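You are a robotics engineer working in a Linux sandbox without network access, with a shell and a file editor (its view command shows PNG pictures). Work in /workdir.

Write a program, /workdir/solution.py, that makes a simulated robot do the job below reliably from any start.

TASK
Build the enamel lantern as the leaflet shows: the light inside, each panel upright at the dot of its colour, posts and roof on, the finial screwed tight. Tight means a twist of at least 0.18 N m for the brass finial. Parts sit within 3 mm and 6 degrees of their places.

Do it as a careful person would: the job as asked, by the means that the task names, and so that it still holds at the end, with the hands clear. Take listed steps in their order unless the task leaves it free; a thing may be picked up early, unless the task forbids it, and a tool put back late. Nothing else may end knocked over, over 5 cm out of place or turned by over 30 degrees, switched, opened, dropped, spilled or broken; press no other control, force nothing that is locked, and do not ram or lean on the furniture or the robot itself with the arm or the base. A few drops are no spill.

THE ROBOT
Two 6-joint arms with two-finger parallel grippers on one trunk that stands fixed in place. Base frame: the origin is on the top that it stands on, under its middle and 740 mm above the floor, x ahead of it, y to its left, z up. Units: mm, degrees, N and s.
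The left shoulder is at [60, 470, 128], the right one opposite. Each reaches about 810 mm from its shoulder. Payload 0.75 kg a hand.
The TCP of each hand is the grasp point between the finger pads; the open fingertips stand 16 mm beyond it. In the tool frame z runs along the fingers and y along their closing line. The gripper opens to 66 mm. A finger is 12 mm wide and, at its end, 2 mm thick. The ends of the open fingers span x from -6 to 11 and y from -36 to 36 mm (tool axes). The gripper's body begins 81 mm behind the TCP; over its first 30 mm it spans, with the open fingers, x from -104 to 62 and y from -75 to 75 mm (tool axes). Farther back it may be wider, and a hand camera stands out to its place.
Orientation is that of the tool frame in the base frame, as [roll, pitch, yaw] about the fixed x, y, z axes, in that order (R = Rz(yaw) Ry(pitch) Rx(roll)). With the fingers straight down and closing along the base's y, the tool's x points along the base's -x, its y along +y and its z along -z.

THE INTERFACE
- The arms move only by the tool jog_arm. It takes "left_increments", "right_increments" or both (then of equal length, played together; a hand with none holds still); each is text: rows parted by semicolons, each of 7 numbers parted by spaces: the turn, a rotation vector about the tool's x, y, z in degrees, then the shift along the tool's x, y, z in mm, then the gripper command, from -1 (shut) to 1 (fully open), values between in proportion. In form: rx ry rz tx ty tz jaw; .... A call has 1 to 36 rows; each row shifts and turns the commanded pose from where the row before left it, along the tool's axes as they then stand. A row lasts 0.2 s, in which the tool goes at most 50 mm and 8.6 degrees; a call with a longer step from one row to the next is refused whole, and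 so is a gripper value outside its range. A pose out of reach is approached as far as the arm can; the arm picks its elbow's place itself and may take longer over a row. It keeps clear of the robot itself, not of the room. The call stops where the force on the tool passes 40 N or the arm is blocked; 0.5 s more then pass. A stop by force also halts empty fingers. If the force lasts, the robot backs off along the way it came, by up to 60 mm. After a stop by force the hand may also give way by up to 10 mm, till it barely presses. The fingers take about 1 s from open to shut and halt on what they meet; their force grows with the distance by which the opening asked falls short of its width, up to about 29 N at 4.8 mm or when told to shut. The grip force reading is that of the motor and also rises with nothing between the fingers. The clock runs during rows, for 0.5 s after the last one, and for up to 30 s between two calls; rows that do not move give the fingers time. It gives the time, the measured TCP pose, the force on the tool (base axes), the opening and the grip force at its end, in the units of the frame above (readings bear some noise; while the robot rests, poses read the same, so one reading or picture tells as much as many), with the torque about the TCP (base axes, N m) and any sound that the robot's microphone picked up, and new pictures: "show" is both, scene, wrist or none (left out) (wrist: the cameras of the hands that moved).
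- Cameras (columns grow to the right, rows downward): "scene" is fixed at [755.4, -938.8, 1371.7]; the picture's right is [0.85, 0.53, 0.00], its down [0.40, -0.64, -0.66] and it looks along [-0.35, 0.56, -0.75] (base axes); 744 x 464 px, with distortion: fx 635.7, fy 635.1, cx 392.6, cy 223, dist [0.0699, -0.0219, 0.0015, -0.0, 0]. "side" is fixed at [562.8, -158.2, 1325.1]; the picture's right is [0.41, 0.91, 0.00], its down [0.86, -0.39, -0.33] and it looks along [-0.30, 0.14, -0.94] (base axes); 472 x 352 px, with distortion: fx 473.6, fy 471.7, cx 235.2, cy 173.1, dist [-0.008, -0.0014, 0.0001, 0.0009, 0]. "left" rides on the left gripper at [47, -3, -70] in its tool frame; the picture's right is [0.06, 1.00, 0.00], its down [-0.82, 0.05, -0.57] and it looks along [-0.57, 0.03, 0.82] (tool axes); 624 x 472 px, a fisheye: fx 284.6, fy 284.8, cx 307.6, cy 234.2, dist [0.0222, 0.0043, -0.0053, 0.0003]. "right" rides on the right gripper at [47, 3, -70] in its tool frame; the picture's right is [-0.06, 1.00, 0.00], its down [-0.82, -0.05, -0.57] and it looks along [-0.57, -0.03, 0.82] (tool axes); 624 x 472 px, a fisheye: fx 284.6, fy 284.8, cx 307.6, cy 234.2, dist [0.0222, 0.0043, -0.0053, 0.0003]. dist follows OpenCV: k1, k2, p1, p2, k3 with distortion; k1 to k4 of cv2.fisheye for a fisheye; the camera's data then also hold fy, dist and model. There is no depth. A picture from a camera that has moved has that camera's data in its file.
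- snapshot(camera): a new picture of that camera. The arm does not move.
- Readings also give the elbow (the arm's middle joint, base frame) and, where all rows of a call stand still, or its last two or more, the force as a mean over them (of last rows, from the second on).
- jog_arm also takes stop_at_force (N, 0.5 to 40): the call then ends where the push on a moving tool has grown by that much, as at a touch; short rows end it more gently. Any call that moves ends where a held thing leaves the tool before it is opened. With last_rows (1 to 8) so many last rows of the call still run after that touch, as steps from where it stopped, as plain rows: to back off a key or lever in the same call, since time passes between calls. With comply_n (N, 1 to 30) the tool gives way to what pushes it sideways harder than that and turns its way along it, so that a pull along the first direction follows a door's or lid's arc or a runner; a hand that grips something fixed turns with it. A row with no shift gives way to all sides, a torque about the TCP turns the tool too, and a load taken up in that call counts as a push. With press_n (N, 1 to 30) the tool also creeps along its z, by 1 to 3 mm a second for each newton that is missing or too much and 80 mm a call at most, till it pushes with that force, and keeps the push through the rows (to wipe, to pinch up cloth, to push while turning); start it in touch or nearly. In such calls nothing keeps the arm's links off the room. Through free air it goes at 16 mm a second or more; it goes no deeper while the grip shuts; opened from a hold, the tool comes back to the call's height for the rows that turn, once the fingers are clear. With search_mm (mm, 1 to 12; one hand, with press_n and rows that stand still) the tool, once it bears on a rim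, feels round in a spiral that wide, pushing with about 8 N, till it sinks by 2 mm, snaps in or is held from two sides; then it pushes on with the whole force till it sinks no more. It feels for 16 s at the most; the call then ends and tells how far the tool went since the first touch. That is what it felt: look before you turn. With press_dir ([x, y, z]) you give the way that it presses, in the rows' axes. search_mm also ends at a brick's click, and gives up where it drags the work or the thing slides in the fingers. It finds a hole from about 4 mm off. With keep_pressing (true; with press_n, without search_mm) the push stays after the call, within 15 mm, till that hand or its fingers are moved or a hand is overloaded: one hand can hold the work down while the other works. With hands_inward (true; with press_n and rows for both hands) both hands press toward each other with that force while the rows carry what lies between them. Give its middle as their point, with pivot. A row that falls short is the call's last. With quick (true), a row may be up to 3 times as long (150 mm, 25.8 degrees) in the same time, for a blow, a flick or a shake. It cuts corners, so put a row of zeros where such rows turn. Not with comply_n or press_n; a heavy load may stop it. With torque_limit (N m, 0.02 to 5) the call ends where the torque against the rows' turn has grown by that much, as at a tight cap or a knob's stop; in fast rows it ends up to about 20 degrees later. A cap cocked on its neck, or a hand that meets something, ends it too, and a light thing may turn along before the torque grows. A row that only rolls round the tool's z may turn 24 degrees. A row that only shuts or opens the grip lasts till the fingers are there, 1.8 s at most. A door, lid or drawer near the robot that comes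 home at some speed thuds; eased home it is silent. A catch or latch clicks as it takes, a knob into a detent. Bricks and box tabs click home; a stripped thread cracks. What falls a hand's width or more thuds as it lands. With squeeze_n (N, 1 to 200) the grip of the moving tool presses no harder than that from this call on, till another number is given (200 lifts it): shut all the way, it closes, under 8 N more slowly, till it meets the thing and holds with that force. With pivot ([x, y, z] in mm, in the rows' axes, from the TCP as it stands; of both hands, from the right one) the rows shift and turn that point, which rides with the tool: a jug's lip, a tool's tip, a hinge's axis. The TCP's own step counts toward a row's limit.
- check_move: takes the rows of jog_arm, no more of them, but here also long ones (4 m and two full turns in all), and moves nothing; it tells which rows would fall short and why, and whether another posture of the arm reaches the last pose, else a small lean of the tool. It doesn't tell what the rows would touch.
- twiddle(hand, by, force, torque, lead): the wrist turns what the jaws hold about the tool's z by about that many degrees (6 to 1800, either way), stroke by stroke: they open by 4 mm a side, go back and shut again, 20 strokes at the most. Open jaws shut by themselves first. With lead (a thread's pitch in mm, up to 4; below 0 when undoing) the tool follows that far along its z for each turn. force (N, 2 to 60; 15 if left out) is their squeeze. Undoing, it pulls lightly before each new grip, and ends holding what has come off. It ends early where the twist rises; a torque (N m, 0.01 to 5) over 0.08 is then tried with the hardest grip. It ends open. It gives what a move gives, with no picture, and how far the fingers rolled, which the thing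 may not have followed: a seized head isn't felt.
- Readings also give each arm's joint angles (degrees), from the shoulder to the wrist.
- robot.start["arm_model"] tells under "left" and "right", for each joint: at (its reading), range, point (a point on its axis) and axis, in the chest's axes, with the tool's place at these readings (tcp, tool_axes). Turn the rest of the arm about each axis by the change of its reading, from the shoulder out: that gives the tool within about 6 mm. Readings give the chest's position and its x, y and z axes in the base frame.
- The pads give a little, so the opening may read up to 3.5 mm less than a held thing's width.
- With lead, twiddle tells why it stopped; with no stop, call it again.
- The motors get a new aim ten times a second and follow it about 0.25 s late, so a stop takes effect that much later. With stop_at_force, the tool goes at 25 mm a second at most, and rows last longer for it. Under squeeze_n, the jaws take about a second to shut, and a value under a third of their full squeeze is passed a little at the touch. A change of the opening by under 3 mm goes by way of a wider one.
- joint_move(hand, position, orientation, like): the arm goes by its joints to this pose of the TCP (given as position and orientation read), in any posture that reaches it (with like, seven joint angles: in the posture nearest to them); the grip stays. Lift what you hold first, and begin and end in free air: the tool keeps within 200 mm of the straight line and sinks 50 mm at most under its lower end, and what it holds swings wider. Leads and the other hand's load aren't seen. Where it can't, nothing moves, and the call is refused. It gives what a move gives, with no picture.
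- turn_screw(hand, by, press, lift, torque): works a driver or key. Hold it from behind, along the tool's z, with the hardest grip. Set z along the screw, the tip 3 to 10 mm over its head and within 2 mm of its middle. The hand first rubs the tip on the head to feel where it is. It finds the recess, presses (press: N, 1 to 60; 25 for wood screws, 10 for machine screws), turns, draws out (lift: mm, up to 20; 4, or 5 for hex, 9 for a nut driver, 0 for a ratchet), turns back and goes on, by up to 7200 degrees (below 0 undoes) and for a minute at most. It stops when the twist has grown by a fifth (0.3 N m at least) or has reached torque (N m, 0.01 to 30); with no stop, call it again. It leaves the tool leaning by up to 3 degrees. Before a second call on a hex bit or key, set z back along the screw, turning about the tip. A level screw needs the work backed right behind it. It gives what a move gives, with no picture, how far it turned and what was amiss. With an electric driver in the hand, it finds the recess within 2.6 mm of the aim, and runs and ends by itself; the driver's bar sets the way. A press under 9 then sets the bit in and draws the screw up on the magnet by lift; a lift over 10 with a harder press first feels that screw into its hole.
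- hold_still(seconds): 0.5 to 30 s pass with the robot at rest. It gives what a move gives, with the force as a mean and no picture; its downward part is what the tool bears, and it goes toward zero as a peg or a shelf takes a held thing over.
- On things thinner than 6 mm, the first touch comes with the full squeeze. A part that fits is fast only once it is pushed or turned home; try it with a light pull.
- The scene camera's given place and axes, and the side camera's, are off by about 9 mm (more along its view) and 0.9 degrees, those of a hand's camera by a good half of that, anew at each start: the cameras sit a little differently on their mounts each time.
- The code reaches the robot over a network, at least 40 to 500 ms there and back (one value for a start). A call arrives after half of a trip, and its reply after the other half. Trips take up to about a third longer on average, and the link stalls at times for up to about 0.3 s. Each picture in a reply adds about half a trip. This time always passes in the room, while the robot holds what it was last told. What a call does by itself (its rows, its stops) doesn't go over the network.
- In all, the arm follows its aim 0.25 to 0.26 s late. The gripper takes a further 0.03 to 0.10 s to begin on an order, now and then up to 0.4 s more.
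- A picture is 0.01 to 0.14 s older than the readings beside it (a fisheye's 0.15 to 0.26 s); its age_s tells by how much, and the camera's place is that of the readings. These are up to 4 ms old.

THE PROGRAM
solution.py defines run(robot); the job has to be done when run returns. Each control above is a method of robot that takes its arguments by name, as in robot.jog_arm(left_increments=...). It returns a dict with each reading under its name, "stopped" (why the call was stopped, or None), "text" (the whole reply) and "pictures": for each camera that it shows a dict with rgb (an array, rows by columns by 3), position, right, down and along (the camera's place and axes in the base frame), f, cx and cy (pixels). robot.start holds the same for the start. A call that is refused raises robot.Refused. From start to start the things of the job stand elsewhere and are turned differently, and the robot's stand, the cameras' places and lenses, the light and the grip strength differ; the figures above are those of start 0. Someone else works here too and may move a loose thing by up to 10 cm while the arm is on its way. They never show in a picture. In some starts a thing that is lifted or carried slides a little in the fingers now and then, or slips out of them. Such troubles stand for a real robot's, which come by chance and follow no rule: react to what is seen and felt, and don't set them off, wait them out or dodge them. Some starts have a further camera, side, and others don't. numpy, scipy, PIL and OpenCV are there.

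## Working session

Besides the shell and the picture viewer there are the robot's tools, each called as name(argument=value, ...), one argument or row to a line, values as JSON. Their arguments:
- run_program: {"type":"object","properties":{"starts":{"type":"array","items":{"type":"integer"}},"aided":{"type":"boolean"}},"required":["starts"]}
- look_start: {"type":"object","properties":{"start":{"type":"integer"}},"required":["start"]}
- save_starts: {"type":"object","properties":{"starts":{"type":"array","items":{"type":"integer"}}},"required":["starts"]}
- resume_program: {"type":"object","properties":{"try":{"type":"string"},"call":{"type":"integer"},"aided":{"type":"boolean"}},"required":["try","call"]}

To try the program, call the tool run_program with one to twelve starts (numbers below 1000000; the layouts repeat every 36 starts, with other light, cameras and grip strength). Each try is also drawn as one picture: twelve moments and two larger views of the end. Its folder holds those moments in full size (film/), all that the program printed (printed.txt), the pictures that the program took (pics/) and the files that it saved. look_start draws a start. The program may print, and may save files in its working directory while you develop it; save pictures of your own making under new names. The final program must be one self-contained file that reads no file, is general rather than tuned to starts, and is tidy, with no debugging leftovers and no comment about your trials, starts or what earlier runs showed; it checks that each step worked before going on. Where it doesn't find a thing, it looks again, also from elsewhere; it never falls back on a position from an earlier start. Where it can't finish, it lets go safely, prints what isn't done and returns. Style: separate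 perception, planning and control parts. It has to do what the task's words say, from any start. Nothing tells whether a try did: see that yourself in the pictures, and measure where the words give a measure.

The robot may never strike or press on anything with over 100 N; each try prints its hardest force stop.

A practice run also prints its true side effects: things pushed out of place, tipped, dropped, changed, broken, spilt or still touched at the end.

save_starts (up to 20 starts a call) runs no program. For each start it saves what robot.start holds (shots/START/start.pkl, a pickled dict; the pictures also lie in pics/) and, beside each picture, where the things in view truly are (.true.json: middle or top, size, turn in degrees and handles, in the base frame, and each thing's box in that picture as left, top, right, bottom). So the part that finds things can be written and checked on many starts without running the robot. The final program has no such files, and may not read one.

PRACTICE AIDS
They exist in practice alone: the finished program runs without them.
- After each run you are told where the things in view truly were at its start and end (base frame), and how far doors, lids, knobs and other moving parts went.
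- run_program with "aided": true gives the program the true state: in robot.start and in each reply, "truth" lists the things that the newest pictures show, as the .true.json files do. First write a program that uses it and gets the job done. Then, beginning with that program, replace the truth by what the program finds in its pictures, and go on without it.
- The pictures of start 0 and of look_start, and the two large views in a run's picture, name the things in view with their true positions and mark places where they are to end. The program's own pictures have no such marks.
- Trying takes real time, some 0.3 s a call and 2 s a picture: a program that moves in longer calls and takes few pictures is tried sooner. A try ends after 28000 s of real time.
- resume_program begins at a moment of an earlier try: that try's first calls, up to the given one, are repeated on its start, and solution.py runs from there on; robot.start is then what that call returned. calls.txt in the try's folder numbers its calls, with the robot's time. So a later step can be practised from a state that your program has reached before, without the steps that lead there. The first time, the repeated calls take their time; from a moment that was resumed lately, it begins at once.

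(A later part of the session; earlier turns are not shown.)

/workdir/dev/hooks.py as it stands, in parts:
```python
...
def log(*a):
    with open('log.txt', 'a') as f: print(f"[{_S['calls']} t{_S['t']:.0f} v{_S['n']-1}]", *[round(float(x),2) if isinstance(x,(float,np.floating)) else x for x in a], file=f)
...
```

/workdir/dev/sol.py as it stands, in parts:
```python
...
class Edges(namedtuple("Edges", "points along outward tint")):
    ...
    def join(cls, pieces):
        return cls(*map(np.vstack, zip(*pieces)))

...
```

run_program(
  starts=[75,68,71,88,64,73,77,91,74,82,93,94],
  aided=true,
)

```text
start 75: the program ran to its end; ended at 1640 s after 431 calls; force stops 1, the hardest at 46 N; side effects: none; picture: runs/031_start75/film.png
truly, at the start (base frame, mm): lantern base middle [216.0, 5.0, 94.0], turned -80.0 degrees; blue crane panel middle [200.0, -280.0, 67.0], turned 90.0 degrees; teal pine panel middle [125.0, -190.0, 67.0], turned 90.0 degrees; yellow blossom panel middle [50.0, -280.0, 67.0], turned 90.0 degrees; blue crane panel middle [50.0, -190.0, 67.0], turned 90.0 degrees; teal pine panel middle [200.0, -190.0, 67.0], turned 90.0 degrees; yellow blossom panel middle [125.0, -280.0, 67.0], turned 90.0 degrees; red lantern post middle [95.0, 195.0, 63.0], turned 90.0 degrees; red lantern post middle [95.0, 255.0, 63.0], turned 90.0 degrees; red lantern post middle [95.0, 315.0, 63.0], turned 90.0 degrees; red lantern post middle [40.0, 195.0, 63.0], turned 90.0 degrees; red lantern post middle [40.0, 255.0, 63.0], turned 90.0 degrees; red lantern post middle [40.0, 315.0, 63.0], turned 90.0 degrees; cream ring light middle [324.0, -261.0, 25.0], turned -4.0 degrees; green lantern roof middle [254.0, 250.0, 34.0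], turned -174.0 degrees; brass finial middle [310.0, -105.0, 12.0], turned 124.0 degrees
truly, at the end (base frame, mm): lantern base middle [216.0, 6.0, 94.0], turned -81.0 degrees; blue crane panel middle [179.0, 50.0, 75.0], turned -141.0 degrees; teal pine panel middle [160.0, -3.0, 75.0], turned -80.0 degrees; yellow blossom panel middle [196.0, -48.0, 75.0], turned -21.0 degrees; blue crane panel middle [253.0, -38.0, 75.0], turned 38.0 degrees; teal pine panel middle [273.0, 16.0, 75.0], turned 99.0 degrees; yellow blossom panel middle [236.0, 60.0, 75.0], turned 159.0 degrees; red lantern post middle [227.0, -59.0, 83.0], turned 69.0 degrees; red lantern post middle [165.0, -37.0, 82.0], turned -140.0 degrees; red lantern post middle [154.0, 29.0, 82.0], turned -169.0 degrees; red lantern post middle [278.0, -18.0, 83.0], turned 171.0 degrees; red lantern post middle [268.0, 47.0, 83.0], turned -97.0 degrees; red lantern post middle [206.0, 70.0, 82.0], turned -50.0 degrees; cream ring light middle [217.0, 5.0, 37.0], turned -102.0 degrees; green lantern roof middle [216.0, 5.0, 151.0], turned -21.0 degrees; brass finial middle [216.0, 6.0, 194.0], turned -16.0 degrees
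Trying again: the right arm stopped in row 7 (right hand): the force on the tool passed its limit at 46 N (the readings are from after the stop); the commanded pose is now the measured one.
Trying again: the light cannot be brought there as it is held.
Trying again: the light cannot be brought there as it is held.
Trying again: the roof does not sit in its place.
The lantern is built; its finial took a twist of 0.33 N m.

start 68: the program ran to its end; ended at 1456 s after 386 calls; force stops 0; side effects: none; picture: runs/031_start68/film.png
truly, at the start (base frame, mm): lantern base middle [222.0, -18.0, 94.0], turned 7.0 degrees; blue crane panel middle [200.0, -280.0, 67.0], turned 90.0 degrees; teal pine panel middle [125.0, -190.0, 67.0], turned 90.0 degrees; yellow blossom panel middle [50.0, -280.0, 67.0], turned 90.0 degrees; blue crane panel middle [50.0, -190.0, 67.0], turned 90.0 degrees; teal pine panel middle [200.0, -190.0, 67.0], turned 90.0 degrees; yellow blossom panel middle [125.0, -280.0, 67.0], turned 90.0 degrees; red lantern post middle [95.0, 195.0, 63.0], turned 90.0 degrees; red lantern post middle [95.0, 255.0, 63.0], turned 90.0 degrees; red lantern post middle [95.0, 315.0, 63.0], turned 90.0 degrees; red lantern post middle [40.0, 195.0, 63.0], turned 90.0 degrees; red lantern post middle [40.0, 255.0, 63.0], turned 90.0 degrees; red lantern post middle [40.0, 315.0, 63.0], turned 90.0 degrees; cream ring light middle [338.0, -329.0, 19.0], turned -98.0 degrees; green lantern roof middle [233.0, 267.0, 34.0], turned 178.0 degrees; brass finial middle [283.0, -119.0, 13.0], turned 175.0 degrees
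truly, at the end (base frame, mm): lantern base middle [222.0, -17.0, 94.0], turned 6.0 degrees; blue crane panel middle [268.0, 17.0, 75.0], turned 127.0 degrees; teal pine panel middle [228.0, -74.0, 75.0], turned 7.0 degrees; yellow blossom panel middle [274.0, -41.0, 75.0], turned 66.0 degrees; blue crane panel middle [176.0, -51.0, 75.0], turned -53.0 degrees; teal pine panel middle [216.0, 39.0, 75.0], turned -174.0 degrees; yellow blossom panel middle [169.0, 5.0, 75.0], turned -114.0 degrees; red lantern post middle [261.0, -70.0, 83.0], turned -23.0 degrees; red lantern post middle [196.0, -78.0, 82.0], turned 32.0 degrees; red lantern post middle [157.0, -25.0, 82.0], turned 172.0 degrees; red lantern post middle [288.0, -10.0, 83.0], turned -172.0 degrees; red lantern post middle [249.0, 43.0, 83.0], turned -98.0 degrees; red lantern post middle [183.0, 35.0, 82.0], turned 158.0 degrees; cream ring light middle [222.0, -18.0, 37.0], turned -130.0 degrees; green lantern roof middle [223.0, -18.0, 151.0], turned 7.0 degrees; brass finial middle [222.0, -17.0, 194.0], turned -59.0 degrees
The lantern is not finished: a blue panel leans under the roof.  Not done: mending that.

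start 71: the program ran to its end; ended at 1369 s after 330 calls; force stops 0; side effects: none; picture: runs/031_start71/film.png
truly, at the start (base frame, mm): lantern base middle [167.0, -32.0, 94.0], turned 91.0 degrees; blue crane panel middle [200.0, -280.0, 67.0], turned 90.0 degrees; teal pine panel middle [125.0, -190.0, 67.0], turned 90.0 degrees; yellow blossom panel middle [50.0, -280.0, 67.0], turned 90.0 degrees; blue crane panel middle [50.0, -190.0, 67.0], turned 90.0 degrees; teal pine panel middle [200.0, -190.0, 67.0], turned 90.0 degrees; yellow blossom panel middle [125.0, -280.0, 67.0], turned 90.0 degrees; red lantern post middle [95.0, 195.0, 63.0], turned 90.0 degrees; red lantern post middle [95.0, 255.0, 63.0], turned 90.0 degrees; red lantern post middle [95.0, 315.0, 63.0], turned 90.0 degrees; red lantern post middle [40.0, 195.0, 63.0], turned 90.0 degrees; red lantern post middle [40.0, 255.0, 63.0], turned 90.0 degrees; red lantern post middle [40.0, 315.0, 63.0], turned 90.0 degrees; cream ring light middle [247.0, -345.0, 23.0], turned -11.0 degrees; green lantern roof middle [213.0, 290.0, 34.0], turned 179.0 degrees; brass finial middle [328.0, -120.0, 13.0], turned 142.0 degrees
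truly, at the end (base frame, mm): lantern base middle [167.0, -31.0, 94.0], turned 91.0 degrees; blue crane panel middle [137.0, 17.0, 75.0], turned -148.0 degrees; teal pine panel middle [110.0, -32.0, 75.0], turned 92.0 degrees; yellow blossom panel middle [140.0, -82.0, 75.0], turned -29.0 degrees; blue crane panel middle [197.0, -81.0, 75.0], turned 31.0 degrees; teal pine panel middle [225.0, -29.0, 75.0], turned 91.0 degrees; yellow blossom panel middle [194.0, 19.0, 75.0], turned 151.0 degrees; red lantern post middle [169.0, -97.0, 82.0], turned 1.0 degrees; red lantern post middle [111.0, -66.0, 83.0], turned 1.0 degrees; red lantern post middle [109.0, 0.0, 83.0], turned 150.0 degrees; red lantern post middle [225.0, -63.0, 83.0], turned 151.0 degrees; red lantern post middle [223.0, 2.0, 83.0], turned -135.0 degrees; red lantern post middle [166.0, 35.0, 82.0], turned 120.0 degrees; cream ring light middle [167.0, -31.0, 37.0], turned -87.0 degrees; green lantern roof middle [167.0, -32.0, 151.0], turned -88.0 degrees; brass finial middle [167.0, -31.0, 194.0], turned 154.0 degrees
The lantern is built; its finial took a twist of 0.28 N m.

start 88: the program ran to its end; ended at 1752 s after 478 calls; force stops 0; side effects: none; picture: runs/031_start88/film.png
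truly, at the start (base frame, mm): lantern base middle [236.0, 10.0, 94.0], turned -26.0 degrees; blue crane panel middle [207.0, -269.0, 67.0], turned 89.0 degrees; teal pine panel middle [133.0, -178.0, 67.0], turned 89.0 degrees; yellow blossom panel middle [57.0, -267.0, 67.0], turned 89.0 degrees; blue crane panel middle [58.0, -177.0, 67.0], turned 89.0 degrees; teal pine panel middle [208.0, -179.0, 67.0], turned 89.0 degrees; yellow blossom panel middle [132.0, -268.0, 67.0], turned 89.0 degrees; red lantern post middle [95.0, 195.0, 63.0], turned 90.0 degrees; red lantern post middle [95.0, 255.0, 63.0], turned 90.0 degrees; red lantern post middle [95.0, 315.0, 63.0], turned 90.0 degrees; red lantern post middle [40.0, 195.0, 63.0], turned 90.0 degrees; red lantern post middle [40.0, 255.0, 63.0], turned 90.0 degrees; red lantern post middle [40.0, 315.0, 63.0], turned 90.0 degrees; cream ring light middle [256.0, -350.0, 19.0], turned 178.0 degrees; green lantern roof middle [220.0, 255.0, 34.0], turned 90.0 degrees; brass finial middle [259.0, -141.0, 30.0], turned -87.0 degrees
truly, at the end (base frame, mm): lantern base middle [235.0, 10.0, 94.0], turned -26.0 degrees; blue crane panel middle [293.0, 15.0, 75.0], turned -86.0 degrees; teal pine panel middle [211.0, -43.0, 75.0], turned 155.0 degrees; yellow blossom panel middle [267.0, -38.0, 75.0], turned 35.0 degrees; blue crane panel middle [179.0, 4.0, 75.0], turned -85.0 degrees; teal pine panel middle [260.0, 62.0, 75.0], turned 154.0 degrees; yellow blossom panel middle [203.0, 56.0, 75.0], turned -146.0 degrees; red lantern post middle [295.0, -19.0, 82.0], turned -11.0 degrees; red lantern post middle [181.0, -28.0, 83.0], turned -141.0 degrees; red lantern post middle [176.0, 38.0, 82.0],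 turned -172.0 degrees; red lantern post middle [241.0, -56.0, 82.0], turned -96.0 degrees; red lantern post middle [290.0, 47.0, 82.0], turned -131.0 degrees; red lantern post middle [230.0, 75.0, 83.0], turned -53.0 degrees; cream ring light middle [236.0, 10.0, 37.0], turned -120.0 degrees; green lantern roof middle [235.0, 9.0, 151.0], turned 94.0 degrees; brass finial middle [235.0, 10.0, 194.0], turned -4.0 degrees
Trying again: the right arm stopped in row 10 (right hand): the held thing left the tool; the commanded pose is now the measured one.
Trying again: a blue panel leans under the roof.
Trying again: a yellow panel leans under the roof.
The lantern is built; its finial took a twist of 0.29 N m.

start 64: the program ran to its end; ended at 1525 s after 366 calls; force stops 0; side effects: none; picture: runs/031_start64/film.png
truly, at the start (base frame, mm): lantern base middle [180.0, -25.0, 94.0], turned 86.0 degrees; blue crane panel middle [200.0, -280.0, 67.0], turned 90.0 degrees; teal pine panel middle [125.0, -190.0, 67.0], turned 90.0 degrees; yellow blossom panel middle [50.0, -280.0, 67.0], turned 90.0 degrees; blue crane panel middle [50.0, -190.0, 67.0], turned 90.0 degrees; teal pine panel middle [200.0, -190.0, 67.0], turned 90.0 degrees; yellow blossom panel middle [125.0, -280.0, 67.0], turned 90.0 degrees; red lantern post middle [95.0, 195.0, 63.0], turned 90.0 degrees; red lantern post middle [95.0, 255.0, 63.0], turned 90.0 degrees; red lantern post middle [95.0, 315.0, 63.0], turned 90.0 degrees; red lantern post middle [40.0, 195.0, 63.0], turned 90.0 degrees; red lantern post middle [40.0, 255.0, 63.0], turned 90.0 degrees; red lantern post middle [40.0, 315.0, 63.0], turned 90.0 degrees; cream ring light middle [265.0,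 -357.0, 19.0], turned 168.0 degrees; green lantern roof middle [239.0, 251.0, 34.0], turned 81.0 degrees; brass finial middle [337.0, -192.0, 20.0], turned 16.0 degrees
truly, at the end (base frame, mm): lantern base middle [180.0, -24.0, 94.0], turned 86.0 degrees; blue crane panel middle [154.0, 26.0, 75.0], turned -154.0 degrees; teal pine panel middle [123.0, -20.0, 75.0], turned 87.0 degrees; yellow blossom panel middle [149.0, -72.0, 75.0], turned -34.0 degrees; blue crane panel middle [206.0, -76.0, 75.0], turned 25.0 degrees; teal pine panel middle [238.0, -29.0, 75.0], turned 86.0 degrees; yellow blossom panel middle [212.0, 22.0, 75.0], turned 146.0 degrees; red lantern post middle [234.0, -61.0, 83.0], turned 129.0 degrees; red lantern post middle [239.0, 4.0, 82.0], turned -156.0 degrees; red lantern post middle [126.0, 12.0, 82.0], turned 176.0 degrees; red lantern post middle [175.0, -90.0, 82.0], turned -126.0 degrees; red lantern post middle [121.0, -54.0, 83.0], turned -139.0 degrees; red lantern post middle [185.0, 41.0, 82.0], turned -66.0 degrees; green lantern roof middle [179.0, -24.0, 151.0], turned -154.0 degrees; brass finial middle [180.0, -24.0, 194.0], turned 11.0 degrees; post peg board middle [160.0, 255.0, 13.0], turned 90.0 degrees
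The lantern is not finished: a blue panel leans under the roof.  Not done: mending that.

start 73: the program ran to its end; ended at 1518 s after 396 calls; force stops 0; side effects: none; picture: runs/031_start73/film.png
truly, at the start (base frame, mm): lantern base middle [225.0, 24.0, 94.0], turned -98.0 degrees; blue crane panel middle [200.0, -280.0, 67.0], turned 90.0 degrees; teal pine panel middle [125.0, -190.0, 67.0], turned 90.0 degrees; yellow blossom panel middle [50.0, -280.0, 67.0], turned 90.0 degrees; blue crane panel middle [50.0, -190.0, 67.0], turned 90.0 degrees; teal pine panel middle [200.0, -190.0, 67.0], turned 90.0 degrees; yellow blossom panel middle [125.0, -280.0, 67.0], turned 90.0 degrees; red lantern post middle [95.0, 195.0, 63.0], turned 90.0 degrees; red lantern post middle [95.0, 255.0, 63.0], turned 90.0 degrees; red lantern post middle [95.0, 315.0, 63.0], turned 90.0 degrees; red lantern post middle [40.0, 195.0, 63.0], turned 90.0 degrees; red lantern post middle [40.0, 255.0, 63.0], turned 90.0 degrees; red lantern post middle [40.0, 315.0, 63.0], turned 90.0 degrees; cream ring light middle [312.0, -346.0, 23.0], turned -167.0 degrees; green lantern roof middle [240.0, 300.0, 34.0], turned 18.0 degrees; brass finial middle [344.0, -209.0, 13.0], turned -92.0 degrees
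truly, at the end (base frame, mm): lantern base middle [225.0, 23.0, 94.0], turned -98.0 degrees; blue crane panel middle [246.0, -30.0, 75.0], turned 22.0 degrees; teal pine panel middle [169.0, 31.0, 75.0], turned -98.0 degrees; yellow blossom panel middle [261.0, 67.0, 75.0], turned -38.0 degrees; blue crane panel middle [204.0, 77.0, 75.0], turned 22.0 degrees; teal pine panel middle [282.0, 15.0, 75.0], turned 82.0 degrees; yellow blossom panel middle [190.0, -22.0, 75.0], turned 142.0 degrees; red lantern post middle [216.0, -42.0, 83.0], turned 83.0 degrees; red lantern post middle [164.0, -1.0, 82.0], turned 6.0 degrees; red lantern post middle [173.0, 64.0, 83.0], turned 157.0 degrees; red lantern post middle [277.0, -17.0, 83.0], turned 143.0 degrees; red lantern post middle [286.0, 48.0, 83.0], turned -144.0 degrees; red lantern post middle [235.0, 89.0, 83.0], turned -66.0 degrees; cream ring light middle [225.0, 23.0, 37.0], turned 60.0 degrees; green lantern roof middle [225.0, 24.0, 151.0], turned 22.0 degrees; brass finial middle [225.0, 23.0, 194.0], turned 121.0 degrees
Trying again: the right arm stopped in row 10 (right hand): the held thing left the tool; the commanded pose is now the measured one.
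Trying again: the right arm stopped in row 11 (right hand): the held thing left the tool; the commanded pose is now the measured one.
The lantern is built; its finial took a twist of 0.29 N m.

start 77: the program ran to its end; ended at 1638 s after 442 calls; force stops 0; side effects: none; picture: runs/031_start77/film.png
truly, at the start (base frame, mm): lantern base middle [174.0, -13.0, 94.0], turned 87.0 degrees; blue crane panel middle [203.0, -279.0, 67.0], turned 90.0 degrees; teal pine panel middle [128.0, -189.0, 67.0], turned 90.0 degrees; yellow blossom panel middle [53.0, -280.0, 67.0], turned 90.0 degrees; blue crane panel middle [53.0, -190.0, 67.0], turned 90.0 degrees; teal pine panel middle [203.0, -189.0, 67.0], turned 90.0 degrees; yellow blossom panel middle [128.0, -279.0, 67.0], turned 90.0 degrees; red lantern post middle [95.0, 195.0, 63.0], turned 90.0 degrees; red lantern post middle [95.0, 255.0, 63.0], turned 90.0 degrees; red lantern post middle [95.0, 315.0, 63.0], turned 90.0 degrees; red lantern post middle [40.0, 195.0, 63.0], turned 90.0 degrees; red lantern post middle [40.0, 255.0, 63.0], turned 90.0 degrees; red lantern post middle [40.0, 315.0, 63.0], turned 90.0 degrees; cream ring light middle [304.0, -334.0, 25.0], turned -173.0 degrees; green lantern roof middle [204.0, 224.0, 34.0], turned 87.0 degrees; brass finial middle [339.0, -132.0, 13.0], turned 116.0 degrees
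truly, at the end (base frame, mm): lantern base middle [174.0, -13.0, 94.0], turned 86.0 degrees; blue crane panel middle [148.0, 38.0, 75.0], turned -154.0 degrees; teal pine panel middle [116.0, -9.0, 75.0], turned 86.0 degrees; yellow blossom panel middle [142.0, -60.0, 75.0], turned -34.0 degrees; blue crane panel middle [199.0, -65.0, 75.0], turned 26.0 degrees; teal pine panel middle [231.0, -16.0, 75.0], turned 86.0 degrees; yellow blossom panel middle [206.0, 35.0, 75.0], turned 146.0 degrees; red lantern post middle [169.0, -78.0, 83.0], turned 57.0 degrees; red lantern post middle [232.0, 16.0, 83.0], turned -151.0 degrees; red lantern post middle [178.0, 52.0, 82.0], turned -78.0 degrees; red lantern post middle [228.0, -49.0, 83.0], turned 159.0 degrees; red lantern post middle [119.0, 23.0, 83.0], turned 162.0 degrees; red lantern post middle [115.0, -42.0, 83.0], turned -151.0 degrees; cream ring light middle [173.0, -14.0, 37.0], turned 148.0 degrees; green lantern roof middle [173.0, -13.0, 151.0], turned -158.0 degrees; brass finial middle [174.0, -13.0, 194.0], turned -31.0 degrees
Trying again: the light is not where it was.
Trying again: the post cannot be brought there as it is held.
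Trying again: there is no free way for the left arm.
Trying again: the lantern is not where it was.
The lantern is not finished: a yellow panel leans under the roof.  Not done: mending that.

start 91: the program ran to its end; ended at 1712 s after 422 calls; force stops 0; side effects: none; picture: runs/031_start91/film.png
truly, at the start (base frame, mm): lantern base middle [166.0, 27.0, 94.0], turned 96.0 degrees; blue crane panel middle [207.0, -267.0, 67.0], turned 87.0 degrees; teal pine panel middle [137.0, -173.0, 67.0], turned 87.0 degrees; yellow blossom panel middle [58.0, -259.0, 67.0], turned 87.0 degrees; blue crane panel middle [62.0, -169.0, 67.0], turned 87.0 degrees; teal pine panel middle [212.0, -177.0, 67.0], turned 87.0 degrees; yellow blossom panel middle [132.0, -263.0, 67.0], turned 87.0 degrees; red lantern post middle [95.0, 195.0, 63.0], turned 90.0 degrees; red lantern post middle [95.0, 255.0, 63.0], turned 90.0 degrees; red lantern post middle [95.0, 315.0, 63.0], turned 90.0 degrees; red lantern post middle [40.0, 195.0, 63.0], turned 90.0 degrees; red lantern post middle [40.0, 255.0, 63.0], turned 90.0 degrees; red lantern post middle [40.0, 315.0, 63.0], turned 90.0 degrees; cream ring light middle [247.0, -265.0, 29.0], turned 95.0 degrees; green lantern roof middle [220.0, 255.0, 34.0], turned 90.0 degrees; brass finial middle [297.0, -99.0, 14.0], turned -170.0 degrees
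truly, at the end (base frame, mm): lantern base middle [167.0, 27.0, 94.0], turned 95.0 degrees; blue crane panel middle [134.0, 74.0, 75.0], turned -145.0 degrees; teal pine panel middle [110.0, 23.0, 75.0], turned 95.0 degrees; yellow blossom panel middle [142.0, -25.0, 75.0], turned -25.0 degrees; blue crane panel middle [199.0, -20.0, 75.0], turned 35.0 degrees; teal pine panel middle [224.0, 32.0, 75.0], turned 95.0 degrees; yellow blossom panel middle [192.0, 79.0, 75.0], turned 155.0 degrees; red lantern post middle [172.0, -38.0, 83.0], turned 79.0 degrees; red lantern post middle [113.0, -10.0, 83.0], turned 110.0 degrees; red lantern post middle [107.0, 55.0, 83.0], turned 154.0 degrees; red lantern post middle [226.0, -1.0, 82.0], turned 156.0 degrees; red lantern post middle [220.0, 64.0, 82.0], turned -130.0 degrees; red lantern post middle [161.0, 92.0, 83.0], turned -55.0 degrees; cream ring light middle [167.0, 27.0, 37.0], turned 68.0 degrees; green lantern roof middle [166.0, 27.0, 151.0], turned 91.0 degrees; brass finial middle [167.0, 27.0, 194.0], turned -83.0 degrees
Trying again: the light is not where it was.
Trying again: the post cannot be brought there as it is held.
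Trying again: the left arm stopped in row 9 (left hand): the held thing left the tool; the commanded pose is now the measured one.
The lantern is not finished: a yellow panel leans under the roof.  Not done: mending that.

start 74: the program ran to its end; ended at 1956 s after 615 calls; force stops 0; side effects: none; picture: runs/031_start74/film.png
truly, at the start (base frame, mm): lantern base middle [244.0, 22.0, 94.0], turned 83.0 degrees; blue crane panel middle [200.0, -280.0, 67.0], turned 90.0 degrees; teal pine panel middle [125.0, -190.0, 67.0], turned 90.0 degrees; yellow blossom panel middle [50.0, -280.0, 67.0], turned 90.0 degrees; blue crane panel middle [50.0, -190.0, 67.0], turned 90.0 degrees; teal pine panel middle [200.0, -190.0, 67.0], turned 90.0 degrees; yellow blossom panel middle [125.0, -280.0, 67.0], turned 90.0 degrees; red lantern post middle [95.0, 195.0, 63.0], turned 90.0 degrees; red lantern post middle [95.0, 255.0, 63.0], turned 90.0 degrees; red lantern post middle [95.0, 315.0, 63.0], turned 90.0 degrees; red lantern post middle [40.0, 195.0, 63.0], turned 90.0 degrees; red lantern post middle [40.0, 255.0, 63.0], turned 90.0 degrees; red lantern post middle [40.0, 315.0, 63.0], turned 90.0 degrees; cream ring light middle [274.0, -264.0, 29.0], turned -89.0 degrees; green lantern roof middle [220.0, 255.0, 34.0], turned 90.0 degrees; brass finial middle [281.0, -159.0, 30.0], turned 138.0 degrees
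truly, at the end (base frame, mm): lantern base middle [243.0, 21.0, 94.0], turned 81.0 degrees; blue crane panel middle [223.0, 74.0, 75.0], turned 21.0 degrees; teal pine panel middle [187.0, 31.0, 75.0], turned -99.0 degrees; yellow blossom panel middle [208.0, -24.0, 75.0], turned 141.0 degrees; blue crane panel middle [263.0, -32.0, 75.0], turned 21.0 degrees; teal pine panel middle [300.0, 12.0, 75.0], turned 81.0 degrees; yellow blossom panel middle [279.0, 66.0, 75.0], turned 142.0 degrees; red lantern post middle [294.0, -21.0, 82.0], turned -38.0 degrees; red lantern post middle [182.0, -3.0, 82.0], turned -157.0 degrees; red lantern post middle [192.0, 63.0, 82.0], turned 142.0 degrees; red lantern post middle [233.0, -44.0, 83.0], turned -112.0 degrees; red lantern post middle [305.0, 44.0, 83.0], turned -144.0 degrees; red lantern post middle [254.0, 86.0, 82.0], turned -67.0 degrees; cream ring light middle [243.0, 21.0, 37.0], turned -128.0 degrees; green lantern roof middle [244.0, 20.0, 151.0], turned -100.0 degrees; brass finial middle [243.0, 21.0, 194.0], turned -107.0 degrees
Trying again: the finial does not go all the way in.
Trying again: the finial takes a twist of only 0.20 N m.
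Trying again: the finial takes a twist of only 0.20 N m.
Trying again: the finial takes a twist of only 0.20 N m.
The lantern is not finished: a yellow panel leans under the roof.  Not done: mending that.

start 82: the program ran to its end; ended at 650 s after 150 calls; force stops 0; side effects: none; picture: runs/031_start82/film.png
truly, at the start (base frame, mm): lantern base middle [176.0, 14.0, 94.0], turned 76.0 degrees; blue crane panel middle [200.0, -280.0, 67.0], turned 90.0 degrees; teal pine panel middle [125.0, -190.0, 67.0], turned 90.0 degrees; yellow blossom panel middle [50.0, -280.0, 67.0], turned 90.0 degrees; blue crane panel middle [50.0, -190.0, 67.0], turned 90.0 degrees; teal pine panel middle [200.0, -190.0, 67.0], turned 90.0 degrees; yellow blossom panel middle [125.0, -280.0, 67.0], turned 90.0 degrees; red lantern post middle [95.0, 195.0, 63.0], turned 90.0 degrees; red lantern post middle [95.0, 255.0, 63.0], turned 90.0 degrees; red lantern post middle [95.0, 315.0, 63.0], turned 90.0 degrees; red lantern post middle [40.0, 195.0, 63.0], turned 90.0 degrees; red lantern post middle [40.0, 255.0, 63.0], turned 90.0 degrees; red lantern post middle [40.0, 315.0, 63.0], turned 90.0 degrees; cream ring light middle [300.0, -343.0, 24.0], turned -146.0 degrees; green lantern roof middle [240.0, 278.0, 34.0], turned 131.0 degrees; brass finial middle [346.0, -147.0, 20.0], turned 85.0 degrees
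truly, at the end (base frame, mm): lantern base middle [176.0, 13.0, 94.0], turned 76.0 degrees; blue crane panel middle [158.0, 74.0, 75.0], turned -164.0 degrees; teal pine panel middle [120.0, 26.0, 75.0], turned 76.0 degrees; yellow blossom panel middle [137.0, -29.0, 75.0], turned -43.0 degrees; blue crane panel middle [192.0, -42.0, 75.0], turned 16.0 degrees; teal pine panel middle [225.0, 1.0, 75.0], turned 76.0 degrees; yellow blossom panel middle [215.0, 54.0, 75.0], turned -44.0 degrees; red lantern post middle [95.0, 195.0, 63.0], turned 90.0 degrees; red lantern post middle [95.0, 255.0, 63.0], turned 90.0 degrees; red lantern post middle [95.0, 315.0, 63.0], turned 90.0 degrees; red lantern post middle [40.0, 195.0, 63.0], turned 90.0 degrees; red lantern post middle [40.0, 255.0, 63.0], turned 90.0 degrees; red lantern post middle [40.0, 315.0, 63.0], turned 90.0 degrees; cream ring light middle [176.0, 13.0, 37.0], turned 100.0 degrees; green lantern roof middle [240.0, 278.0, 34.0], turned 131.0 degrees; brass finial middle [346.0, -147.0, 20.0], turned 85.0 degrees
Trying again: there is no free way for the right arm.
Trying again: there is no free way for the right arm.
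Trying again: there is no free way for the right arm.
Trying again: there is no free way for the right arm.
The lantern is not finished: there is no free way for the right arm.  Not done: fitting a post, fitting a post, fitting a post, fitting a post, fitting a post, fitting a post, fitting a roof, fitting a finial, tightening the finial.

start 93: the program ran to its end; ended at 1578 s after 412 calls; force stops 0; side effects: none; picture: runs/031_start93/film.png
truly, at the start (base frame, mm): lantern base middle [161.0, -4.0, 94.0], turned 90.0 degrees; blue crane panel middle [217.0, -261.0, 67.0], turned 89.0 degrees; teal pine panel middle [143.0, -170.0, 67.0], turned 89.0 degrees; yellow blossom panel middle [67.0, -259.0, 67.0], turned 89.0 degrees; blue crane panel middle [68.0, -169.0, 67.0], turned 89.0 degrees; teal pine panel middle [218.0, -171.0, 67.0], turned 89.0 degrees; yellow blossom panel middle [142.0, -260.0, 67.0], turned 89.0 degrees; red lantern post middle [95.0, 195.0, 63.0], turned 90.0 degrees; red lantern post middle [95.0, 255.0, 63.0], turned 90.0 degrees; red lantern post middle [95.0, 315.0, 63.0], turned 90.0 degrees; red lantern post middle [40.0, 195.0, 63.0], turned 90.0 degrees; red lantern post middle [40.0, 255.0, 63.0], turned 90.0 degrees; red lantern post middle [40.0, 315.0, 63.0], turned 90.0 degrees; cream ring light middle [316.0, -327.0, 19.0], turned 104.0 degrees; green lantern roof middle [254.0, 271.0, 34.0], turned -91.0 degrees; brass finial middle [314.0, -132.0, 30.0], turned 156.0 degrees
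truly, at the end (base frame, mm): lantern base middle [161.0, -4.0, 94.0], turned 90.0 degrees; blue crane panel middle [132.0, 46.0, 75.0], turned -150.0 degrees; teal pine panel middle [104.0, -4.0, 75.0], turned 90.0 degrees; yellow blossom panel middle [131.0, -53.0, 75.0], turned 150.0 degrees; blue crane panel middle [190.0, -54.0, 75.0], turned 30.0 degrees; teal pine panel middle [218.0, -5.0, 75.0], turned 90.0 degrees; yellow blossom panel middle [189.0, 45.0, 75.0], turned 150.0 degrees; red lantern post middle [161.0, -70.0, 83.0], turned 58.0 degrees; red lantern post middle [104.0, -36.0, 82.0], turned 109.0 degrees; red lantern post middle [103.0, 29.0, 83.0], turned 150.0 degrees; red lantern post middle [218.0, -38.0, 83.0], turned 149.0 degrees; red lantern post middle [218.0, 29.0, 82.0], turned -106.0 degrees; red lantern post middle [161.0, 62.0, 83.0], turned -65.0 degrees; cream ring light middle [161.0, -4.0, 37.0], turned 88.0 degrees; green lantern roof middle [160.0, -4.0, 151.0], turned 150.0 degrees; brass finial middle [161.0, -4.0, 194.0], turned 156.0 degrees
Trying again: a blue panel leans under the roof.
The lantern is built; its finial took a twist of 0.36 N m.

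start 94: the program ran to its end; ended at 1381 s after 321 calls; force stops 0; side effects: none; picture: runs/031_start94/film.png
truly, at the start (base frame, mm): lantern base middle [247.0, 18.0, 94.0], turned -98.0 degrees; blue crane panel middle [200.0, -280.0, 67.0], turned 90.0 degrees; teal pine panel middle [125.0, -190.0, 67.0], turned 90.0 degrees; yellow blossom panel middle [50.0, -280.0, 67.0], turned 90.0 degrees; blue crane panel middle [50.0, -190.0, 67.0], turned 90.0 degrees; teal pine panel middle [200.0, -190.0, 67.0], turned 90.0 degrees; yellow blossom panel middle [125.0, -280.0, 67.0], turned 90.0 degrees; red lantern post middle [95.0, 195.0, 63.0], turned 90.0 degrees; red lantern post middle [95.0, 255.0, 63.0], turned 90.0 degrees; red lantern post middle [95.0, 315.0, 63.0], turned 90.0 degrees; red lantern post middle [40.0, 195.0, 63.0], turned 90.0 degrees; red lantern post middle [40.0, 255.0, 63.0], turned 90.0 degrees; red lantern post middle [40.0, 315.0, 63.0], turned 90.0 degrees; cream ring light middle [326.0, -276.0, 24.0], turned -76.0 degrees; green lantern roof middle [241.0, 280.0, 34.0], turned 17.0 degrees; brass finial middle [257.0, -124.0, 20.0], turned -111.0 degrees
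truly, at the end (base frame, mm): lantern base middle [248.0, 18.0, 94.0], turned -98.0 degrees; blue crane panel middle [226.0, 71.0, 75.0], turned 21.0 degrees; teal pine panel middle [191.0, 25.0, 75.0], turned -98.0 degrees; yellow blossom panel middle [212.0, -27.0, 75.0], turned -39.0 degrees; blue crane panel middle [269.0, -36.0, 75.0], turned 21.0 degrees; teal pine panel middle [304.0, 10.0, 75.0], turned 82.0 degrees; yellow blossom panel middle [283.0, 63.0, 75.0], turned -38.0 degrees; red lantern post middle [299.0, -24.0, 83.0], turned -23.0 degrees; red lantern post middle [238.0, -47.0, 82.0], turned 52.0 degrees; red lantern post middle [187.0, -6.0, 83.0], turned -143.0 degrees; red lantern post middle [309.0, 42.0, 83.0], turned -158.0 degrees; red lantern post middle [257.0, 83.0, 83.0], turned -83.0 degrees; red lantern post middle [196.0, 58.0, 83.0], turned 171.0 degrees; cream ring light middle [247.0, 18.0, 37.0], turned 171.0 degrees; green lantern roof middle [248.0, 17.0, 151.0], turned 82.0 degrees; brass finial middle [248.0, 18.0, 194.0], turned 0.0 degrees
The lantern is built; its finial took a twist of 0.28 N m.
```

```bash
cd /workdir; cat > dev/lz.py <<'EOF'
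import sys,re,glob
for d in sorted(glob.glob('/workdir/runs/'+sys.argv[1])):
    T={};roof=False;out=[]
    for l in open(d+'/log.txt'):
        m=re.match(r'\[(\d+) t(\d+) v(-?\d+)\] +(\S+) ?(.*)',l)
        if not m: continue
        c,t,v,k,rest=m.groups()
        if k=='LEANS': T=eval(rest)
        if k=='insert': roof=roof or 'roof' in rest
        if k=='leans' and roof:
            L=[(int(a),float(b),float(s)) for a,b,s in re.findall(r'\((\d+), (-?[\d.]+), (-?[\d.]+)\)',rest)]
            tr=lambda a:T[min(T,key=lambda j:abs((j+5-a+180)%360-180))] if T else '?'
            out.append(f'  {c} v{v} '+' '.join(f'{a}:{b:.1f}/{s:.1f}({tr(a)})' for a,b,s in L))
    print(d.split('/')[-1]);print('\n'.join(out))
EOF
python3 dev/lz.py '031_*'; grep -h 'END' runs/031_*/log.txt
```

```text
031_start64
  292 v169 235:2.0/1.2(0) 55:0.5/1.3(0) 115:0.0/1.9(0) 295:-1.2/1.2(0) 175:-0.0/1.5(0) 355:0.2/1.8(0)
  365 v195 235:-1.8/2.1(0) 55:-1.8/1.1(0) 115:-3.8/1.0(0) 295:2.0/0.9(0) 175:-0.8/1.5(0) 355:0.8/2.1(0)
031_start68
  283 v173 336:0.2/1.2(1) 157:0.5/1.6(0) 37:0.8/1.0(1) 97:0.2/1.7(0) 217:0.5/1.1(-1) 277:-0.5/2.0(0)
  385 v208 336:0.0/1.8(1) 157:0.0/3.4(0) 36:-1.0/1.2(1) 97:-0.8/1.4(0) 217:-7.5/0.8(-1) 276:-3.8/1.0(0)
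031_start71
  231 v153 60:-0.8/1.5(0) 240:0.5/1.8(1) 0:-0.2/0.9(1) 120:-0.2/1.7(-1) 300:-1.8/1.2(0) 180:-0.2/1.1(0)
  329 v189 61:-2.0/1.4(0) 241:-1.0/2.3(1) 1:-0.5/1.8(1) 121:-2.2/0.9(-1) 301:-0.2/1.5(0) 181:-0.5/1.3(0)
031_start73
  298 v180 53:0.2/2.5(0) 233:-1.2/1.9(0) 293:-0.5/2.3(0) 113:0.5/1.5(0) 353:-0.5/1.8(-1) 173:-1.0/0.4(-1)
  395 v212 52:0.2/2.6(0) 232:-0.8/1.9(0) 292:-1.8/2.3(0) 112:0.2/1.2(0) 352:-1.5/1.5(-1) 172:-1.5/0.6(-1)
031_start74
  252 v154 233:-0.8/1.7(-1) 53:0.0/2.0(1) 113:-0.2/2.1(-1) 173:-1.0/1.2(-1) 353:-1.0/0.7(0) 293:-0.8/1.4(0)
  614 v224 231:-3.2/1.5(1) 51:1.2/2.2(1) 112:-7.2/0.9(-1) 172:2.0/0.5(1) 351:-1.2/1.4(0) 291:-1.2/1.6(0)
031_start75
  292 v169 249:1.0/2.2(-1) 69:-1.5/1.1(1) 129:0.5/1.9(1) 9:0.5/0.6(0) 309:1.2/1.1(0) 189:0.8/1.7(1)
  310 v177 249:1.0/2.0(-1) 69:0.0/2.9(1) 129:0.2/1.9(1) 9:0.5/2.1(0) 309:1.0/1.8(0) 189:-0.8/1.8(1)
  330 v190 249:0.5/2.7(-1) 69:-2.5/1.1(1) 129:0.5/1.8(1) 9:0.8/1.0(0) 309:-0.2/1.3(0) 189:0.2/1.8(1)
  430 v222 249:0.0/2.7(-1) 69:0.5/1.2(1) 129:-1.0/0.5(1) 9:0.2/2.1(0) 309:0.5/1.2(0) 189:0.8/1.2(-1)
031_start77
  337 v202 236:-2.0/1.7(0) 56:0.2/2.2(1) 296:0.5/1.3(1) 116:0.0/2.0(1) 176:-0.0/1.7(1) 356:0.2/1.7(0)
  441 v235 236:-0.8/2.3(0) 56:-4.0/1.2(1) 296:-3.2/1.1(1) 116:-4.2/1.2(1) 176:0.2/1.8(1) 356:-0.5/1.5(0)
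031_start82

031_start88
  302 v178 304:-0.2/1.5(1) 124:0.2/1.4(0) 4:4.8/0.5(0) 184:0.0/0.4(0) 244:-6.8/0.4(0) 64:0.8/1.6(1)
  320 v186 305:1.0/1.8(1) 125:-0.5/2.8(0) 5:-0.0/2.3(0) 185:0.0/1.6(0) 245:0.5/1.3(0) 65:0.5/3.1(1)
  341 v200 304:8.0/0.4(1) 124:-7.0/0.9(0) 4:-4.8/0.5(0) 184:2.8/0.1(0) 244:-8.0/0.1(0) 64:8.0/0.7(1)
  359 v208 305:1.5/1.7(1) 125:-0.8/2.7(0) 5:0.2/2.2(0) 185:-1.2/1.4(0) 245:0.5/1.2(0) 65:0.5/3.0(1)
  370 v212 305:1.2/1.8(1) 125:-0.5/2.6(0) 5:0.8/2.3(0) 185:-0.8/1.4(0) 245:0.8/1.8(0) 65:0.2/2.8(1)
  390 v225 304:1.0/0.9(1) 125:0.2/1.5(0) 4:-1.0/1.2(0) 185:-0.5/1.1(0) 245:-0.8/1.9(0) 64:0.8/2.1(1)
  477 v258 305:-0.5/2.6(1) 126:-0.8/1.6(0) 5:2.0/1.2(0) 186:-2.0/0.9(0) 245:-2.5/1.0(0) 65:1.8/1.1(1)
031_start91
  307 v178 245:0.2/1.6(0) 65:-0.8/2.3(1) 305:-0.5/1.4(-1) 125:0.0/2.1(-1) 5:0.5/2.1(1) 185:-0.2/2.1(0)
  329 v193 245:-1.0/1.3(0) 65:-0.0/2.4(1) 305:0.0/1.4(-1) 124:0.5/1.2(-1) 5:0.8/2.1(1) 184:0.0/0.6(0)
  421 v225 244:-0.8/2.5(0) 64:4.0/0.9(1) 304:-1.2/1.4(-1) 124:-0.5/1.2(1) 4:0.2/2.0(1) 184:-1.5/1.3(0)
031_start93
  296 v175 239:-0.0/1.8(1) 59:0.2/2.3(-1) 119:1.2/1.8(1) 299:-3.0/1.3(0) 359:0.5/1.7(0) 179:-1.0/1.8(0)
  314 v183 239:-0.5/1.3(1) 59:-0.2/2.5(-1) 119:0.5/2.9(1) 299:0.5/1.2(0) 359:0.2/1.6(0) 179:-0.2/1.9(0)
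  336 v198 239:-1.0/1.8(1) 59:0.0/2.3(-1) 119:0.5/1.6(1) 299:-2.2/1.4(0) 359:0.2/1.8(0) 179:-0.5/1.7(0)
  411 v226 239:-0.2/2.6(1) 59:0.2/1.5(-1) 119:0.8/1.3(1) 299:0.2/1.1(0) 359:0.2/1.5(0) 179:-0.8/1.8(0)
031_start94
  229 v150 51:1.0/2.7(0) 231:-0.5/1.6(0) 351:-0.2/1.5(0) 111:0.5/1.1(0) 291:0.2/2.1(0) 171:-1.5/0.8(0)
  320 v181 51:-0.2/2.7(0) 231:-1.5/1.6(0) 351:-0.8/1.5(0) 111:-1.2/1.1(0) 291:-0.2/2.2(0) 171:-1.5/0.9(0)
[366 t1525 v195] END real 1373 cpu 94
[386 t1456 v208] END real 1364 cpu 111
[330 t1368 v189] END real 1253 cpu 88
[396 t1518 v212] END real 1391 cpu 92
[615 t1956 v224] END real 1940 cpu 89
[431 t1640 v222] END real 1500 cpu 118
[442 t1638 v235] END real 1534 cpu 109
[150 t650 v110] END real 591 cpu 52
[478 t1752 v258] END real 1583 cpu 106
[422 t1712 v225] END real 1522 cpu 104
[412 t1578 v226] END real 1452 cpu 98
[321 t1381 v181] END real 1278 cpu 83
```

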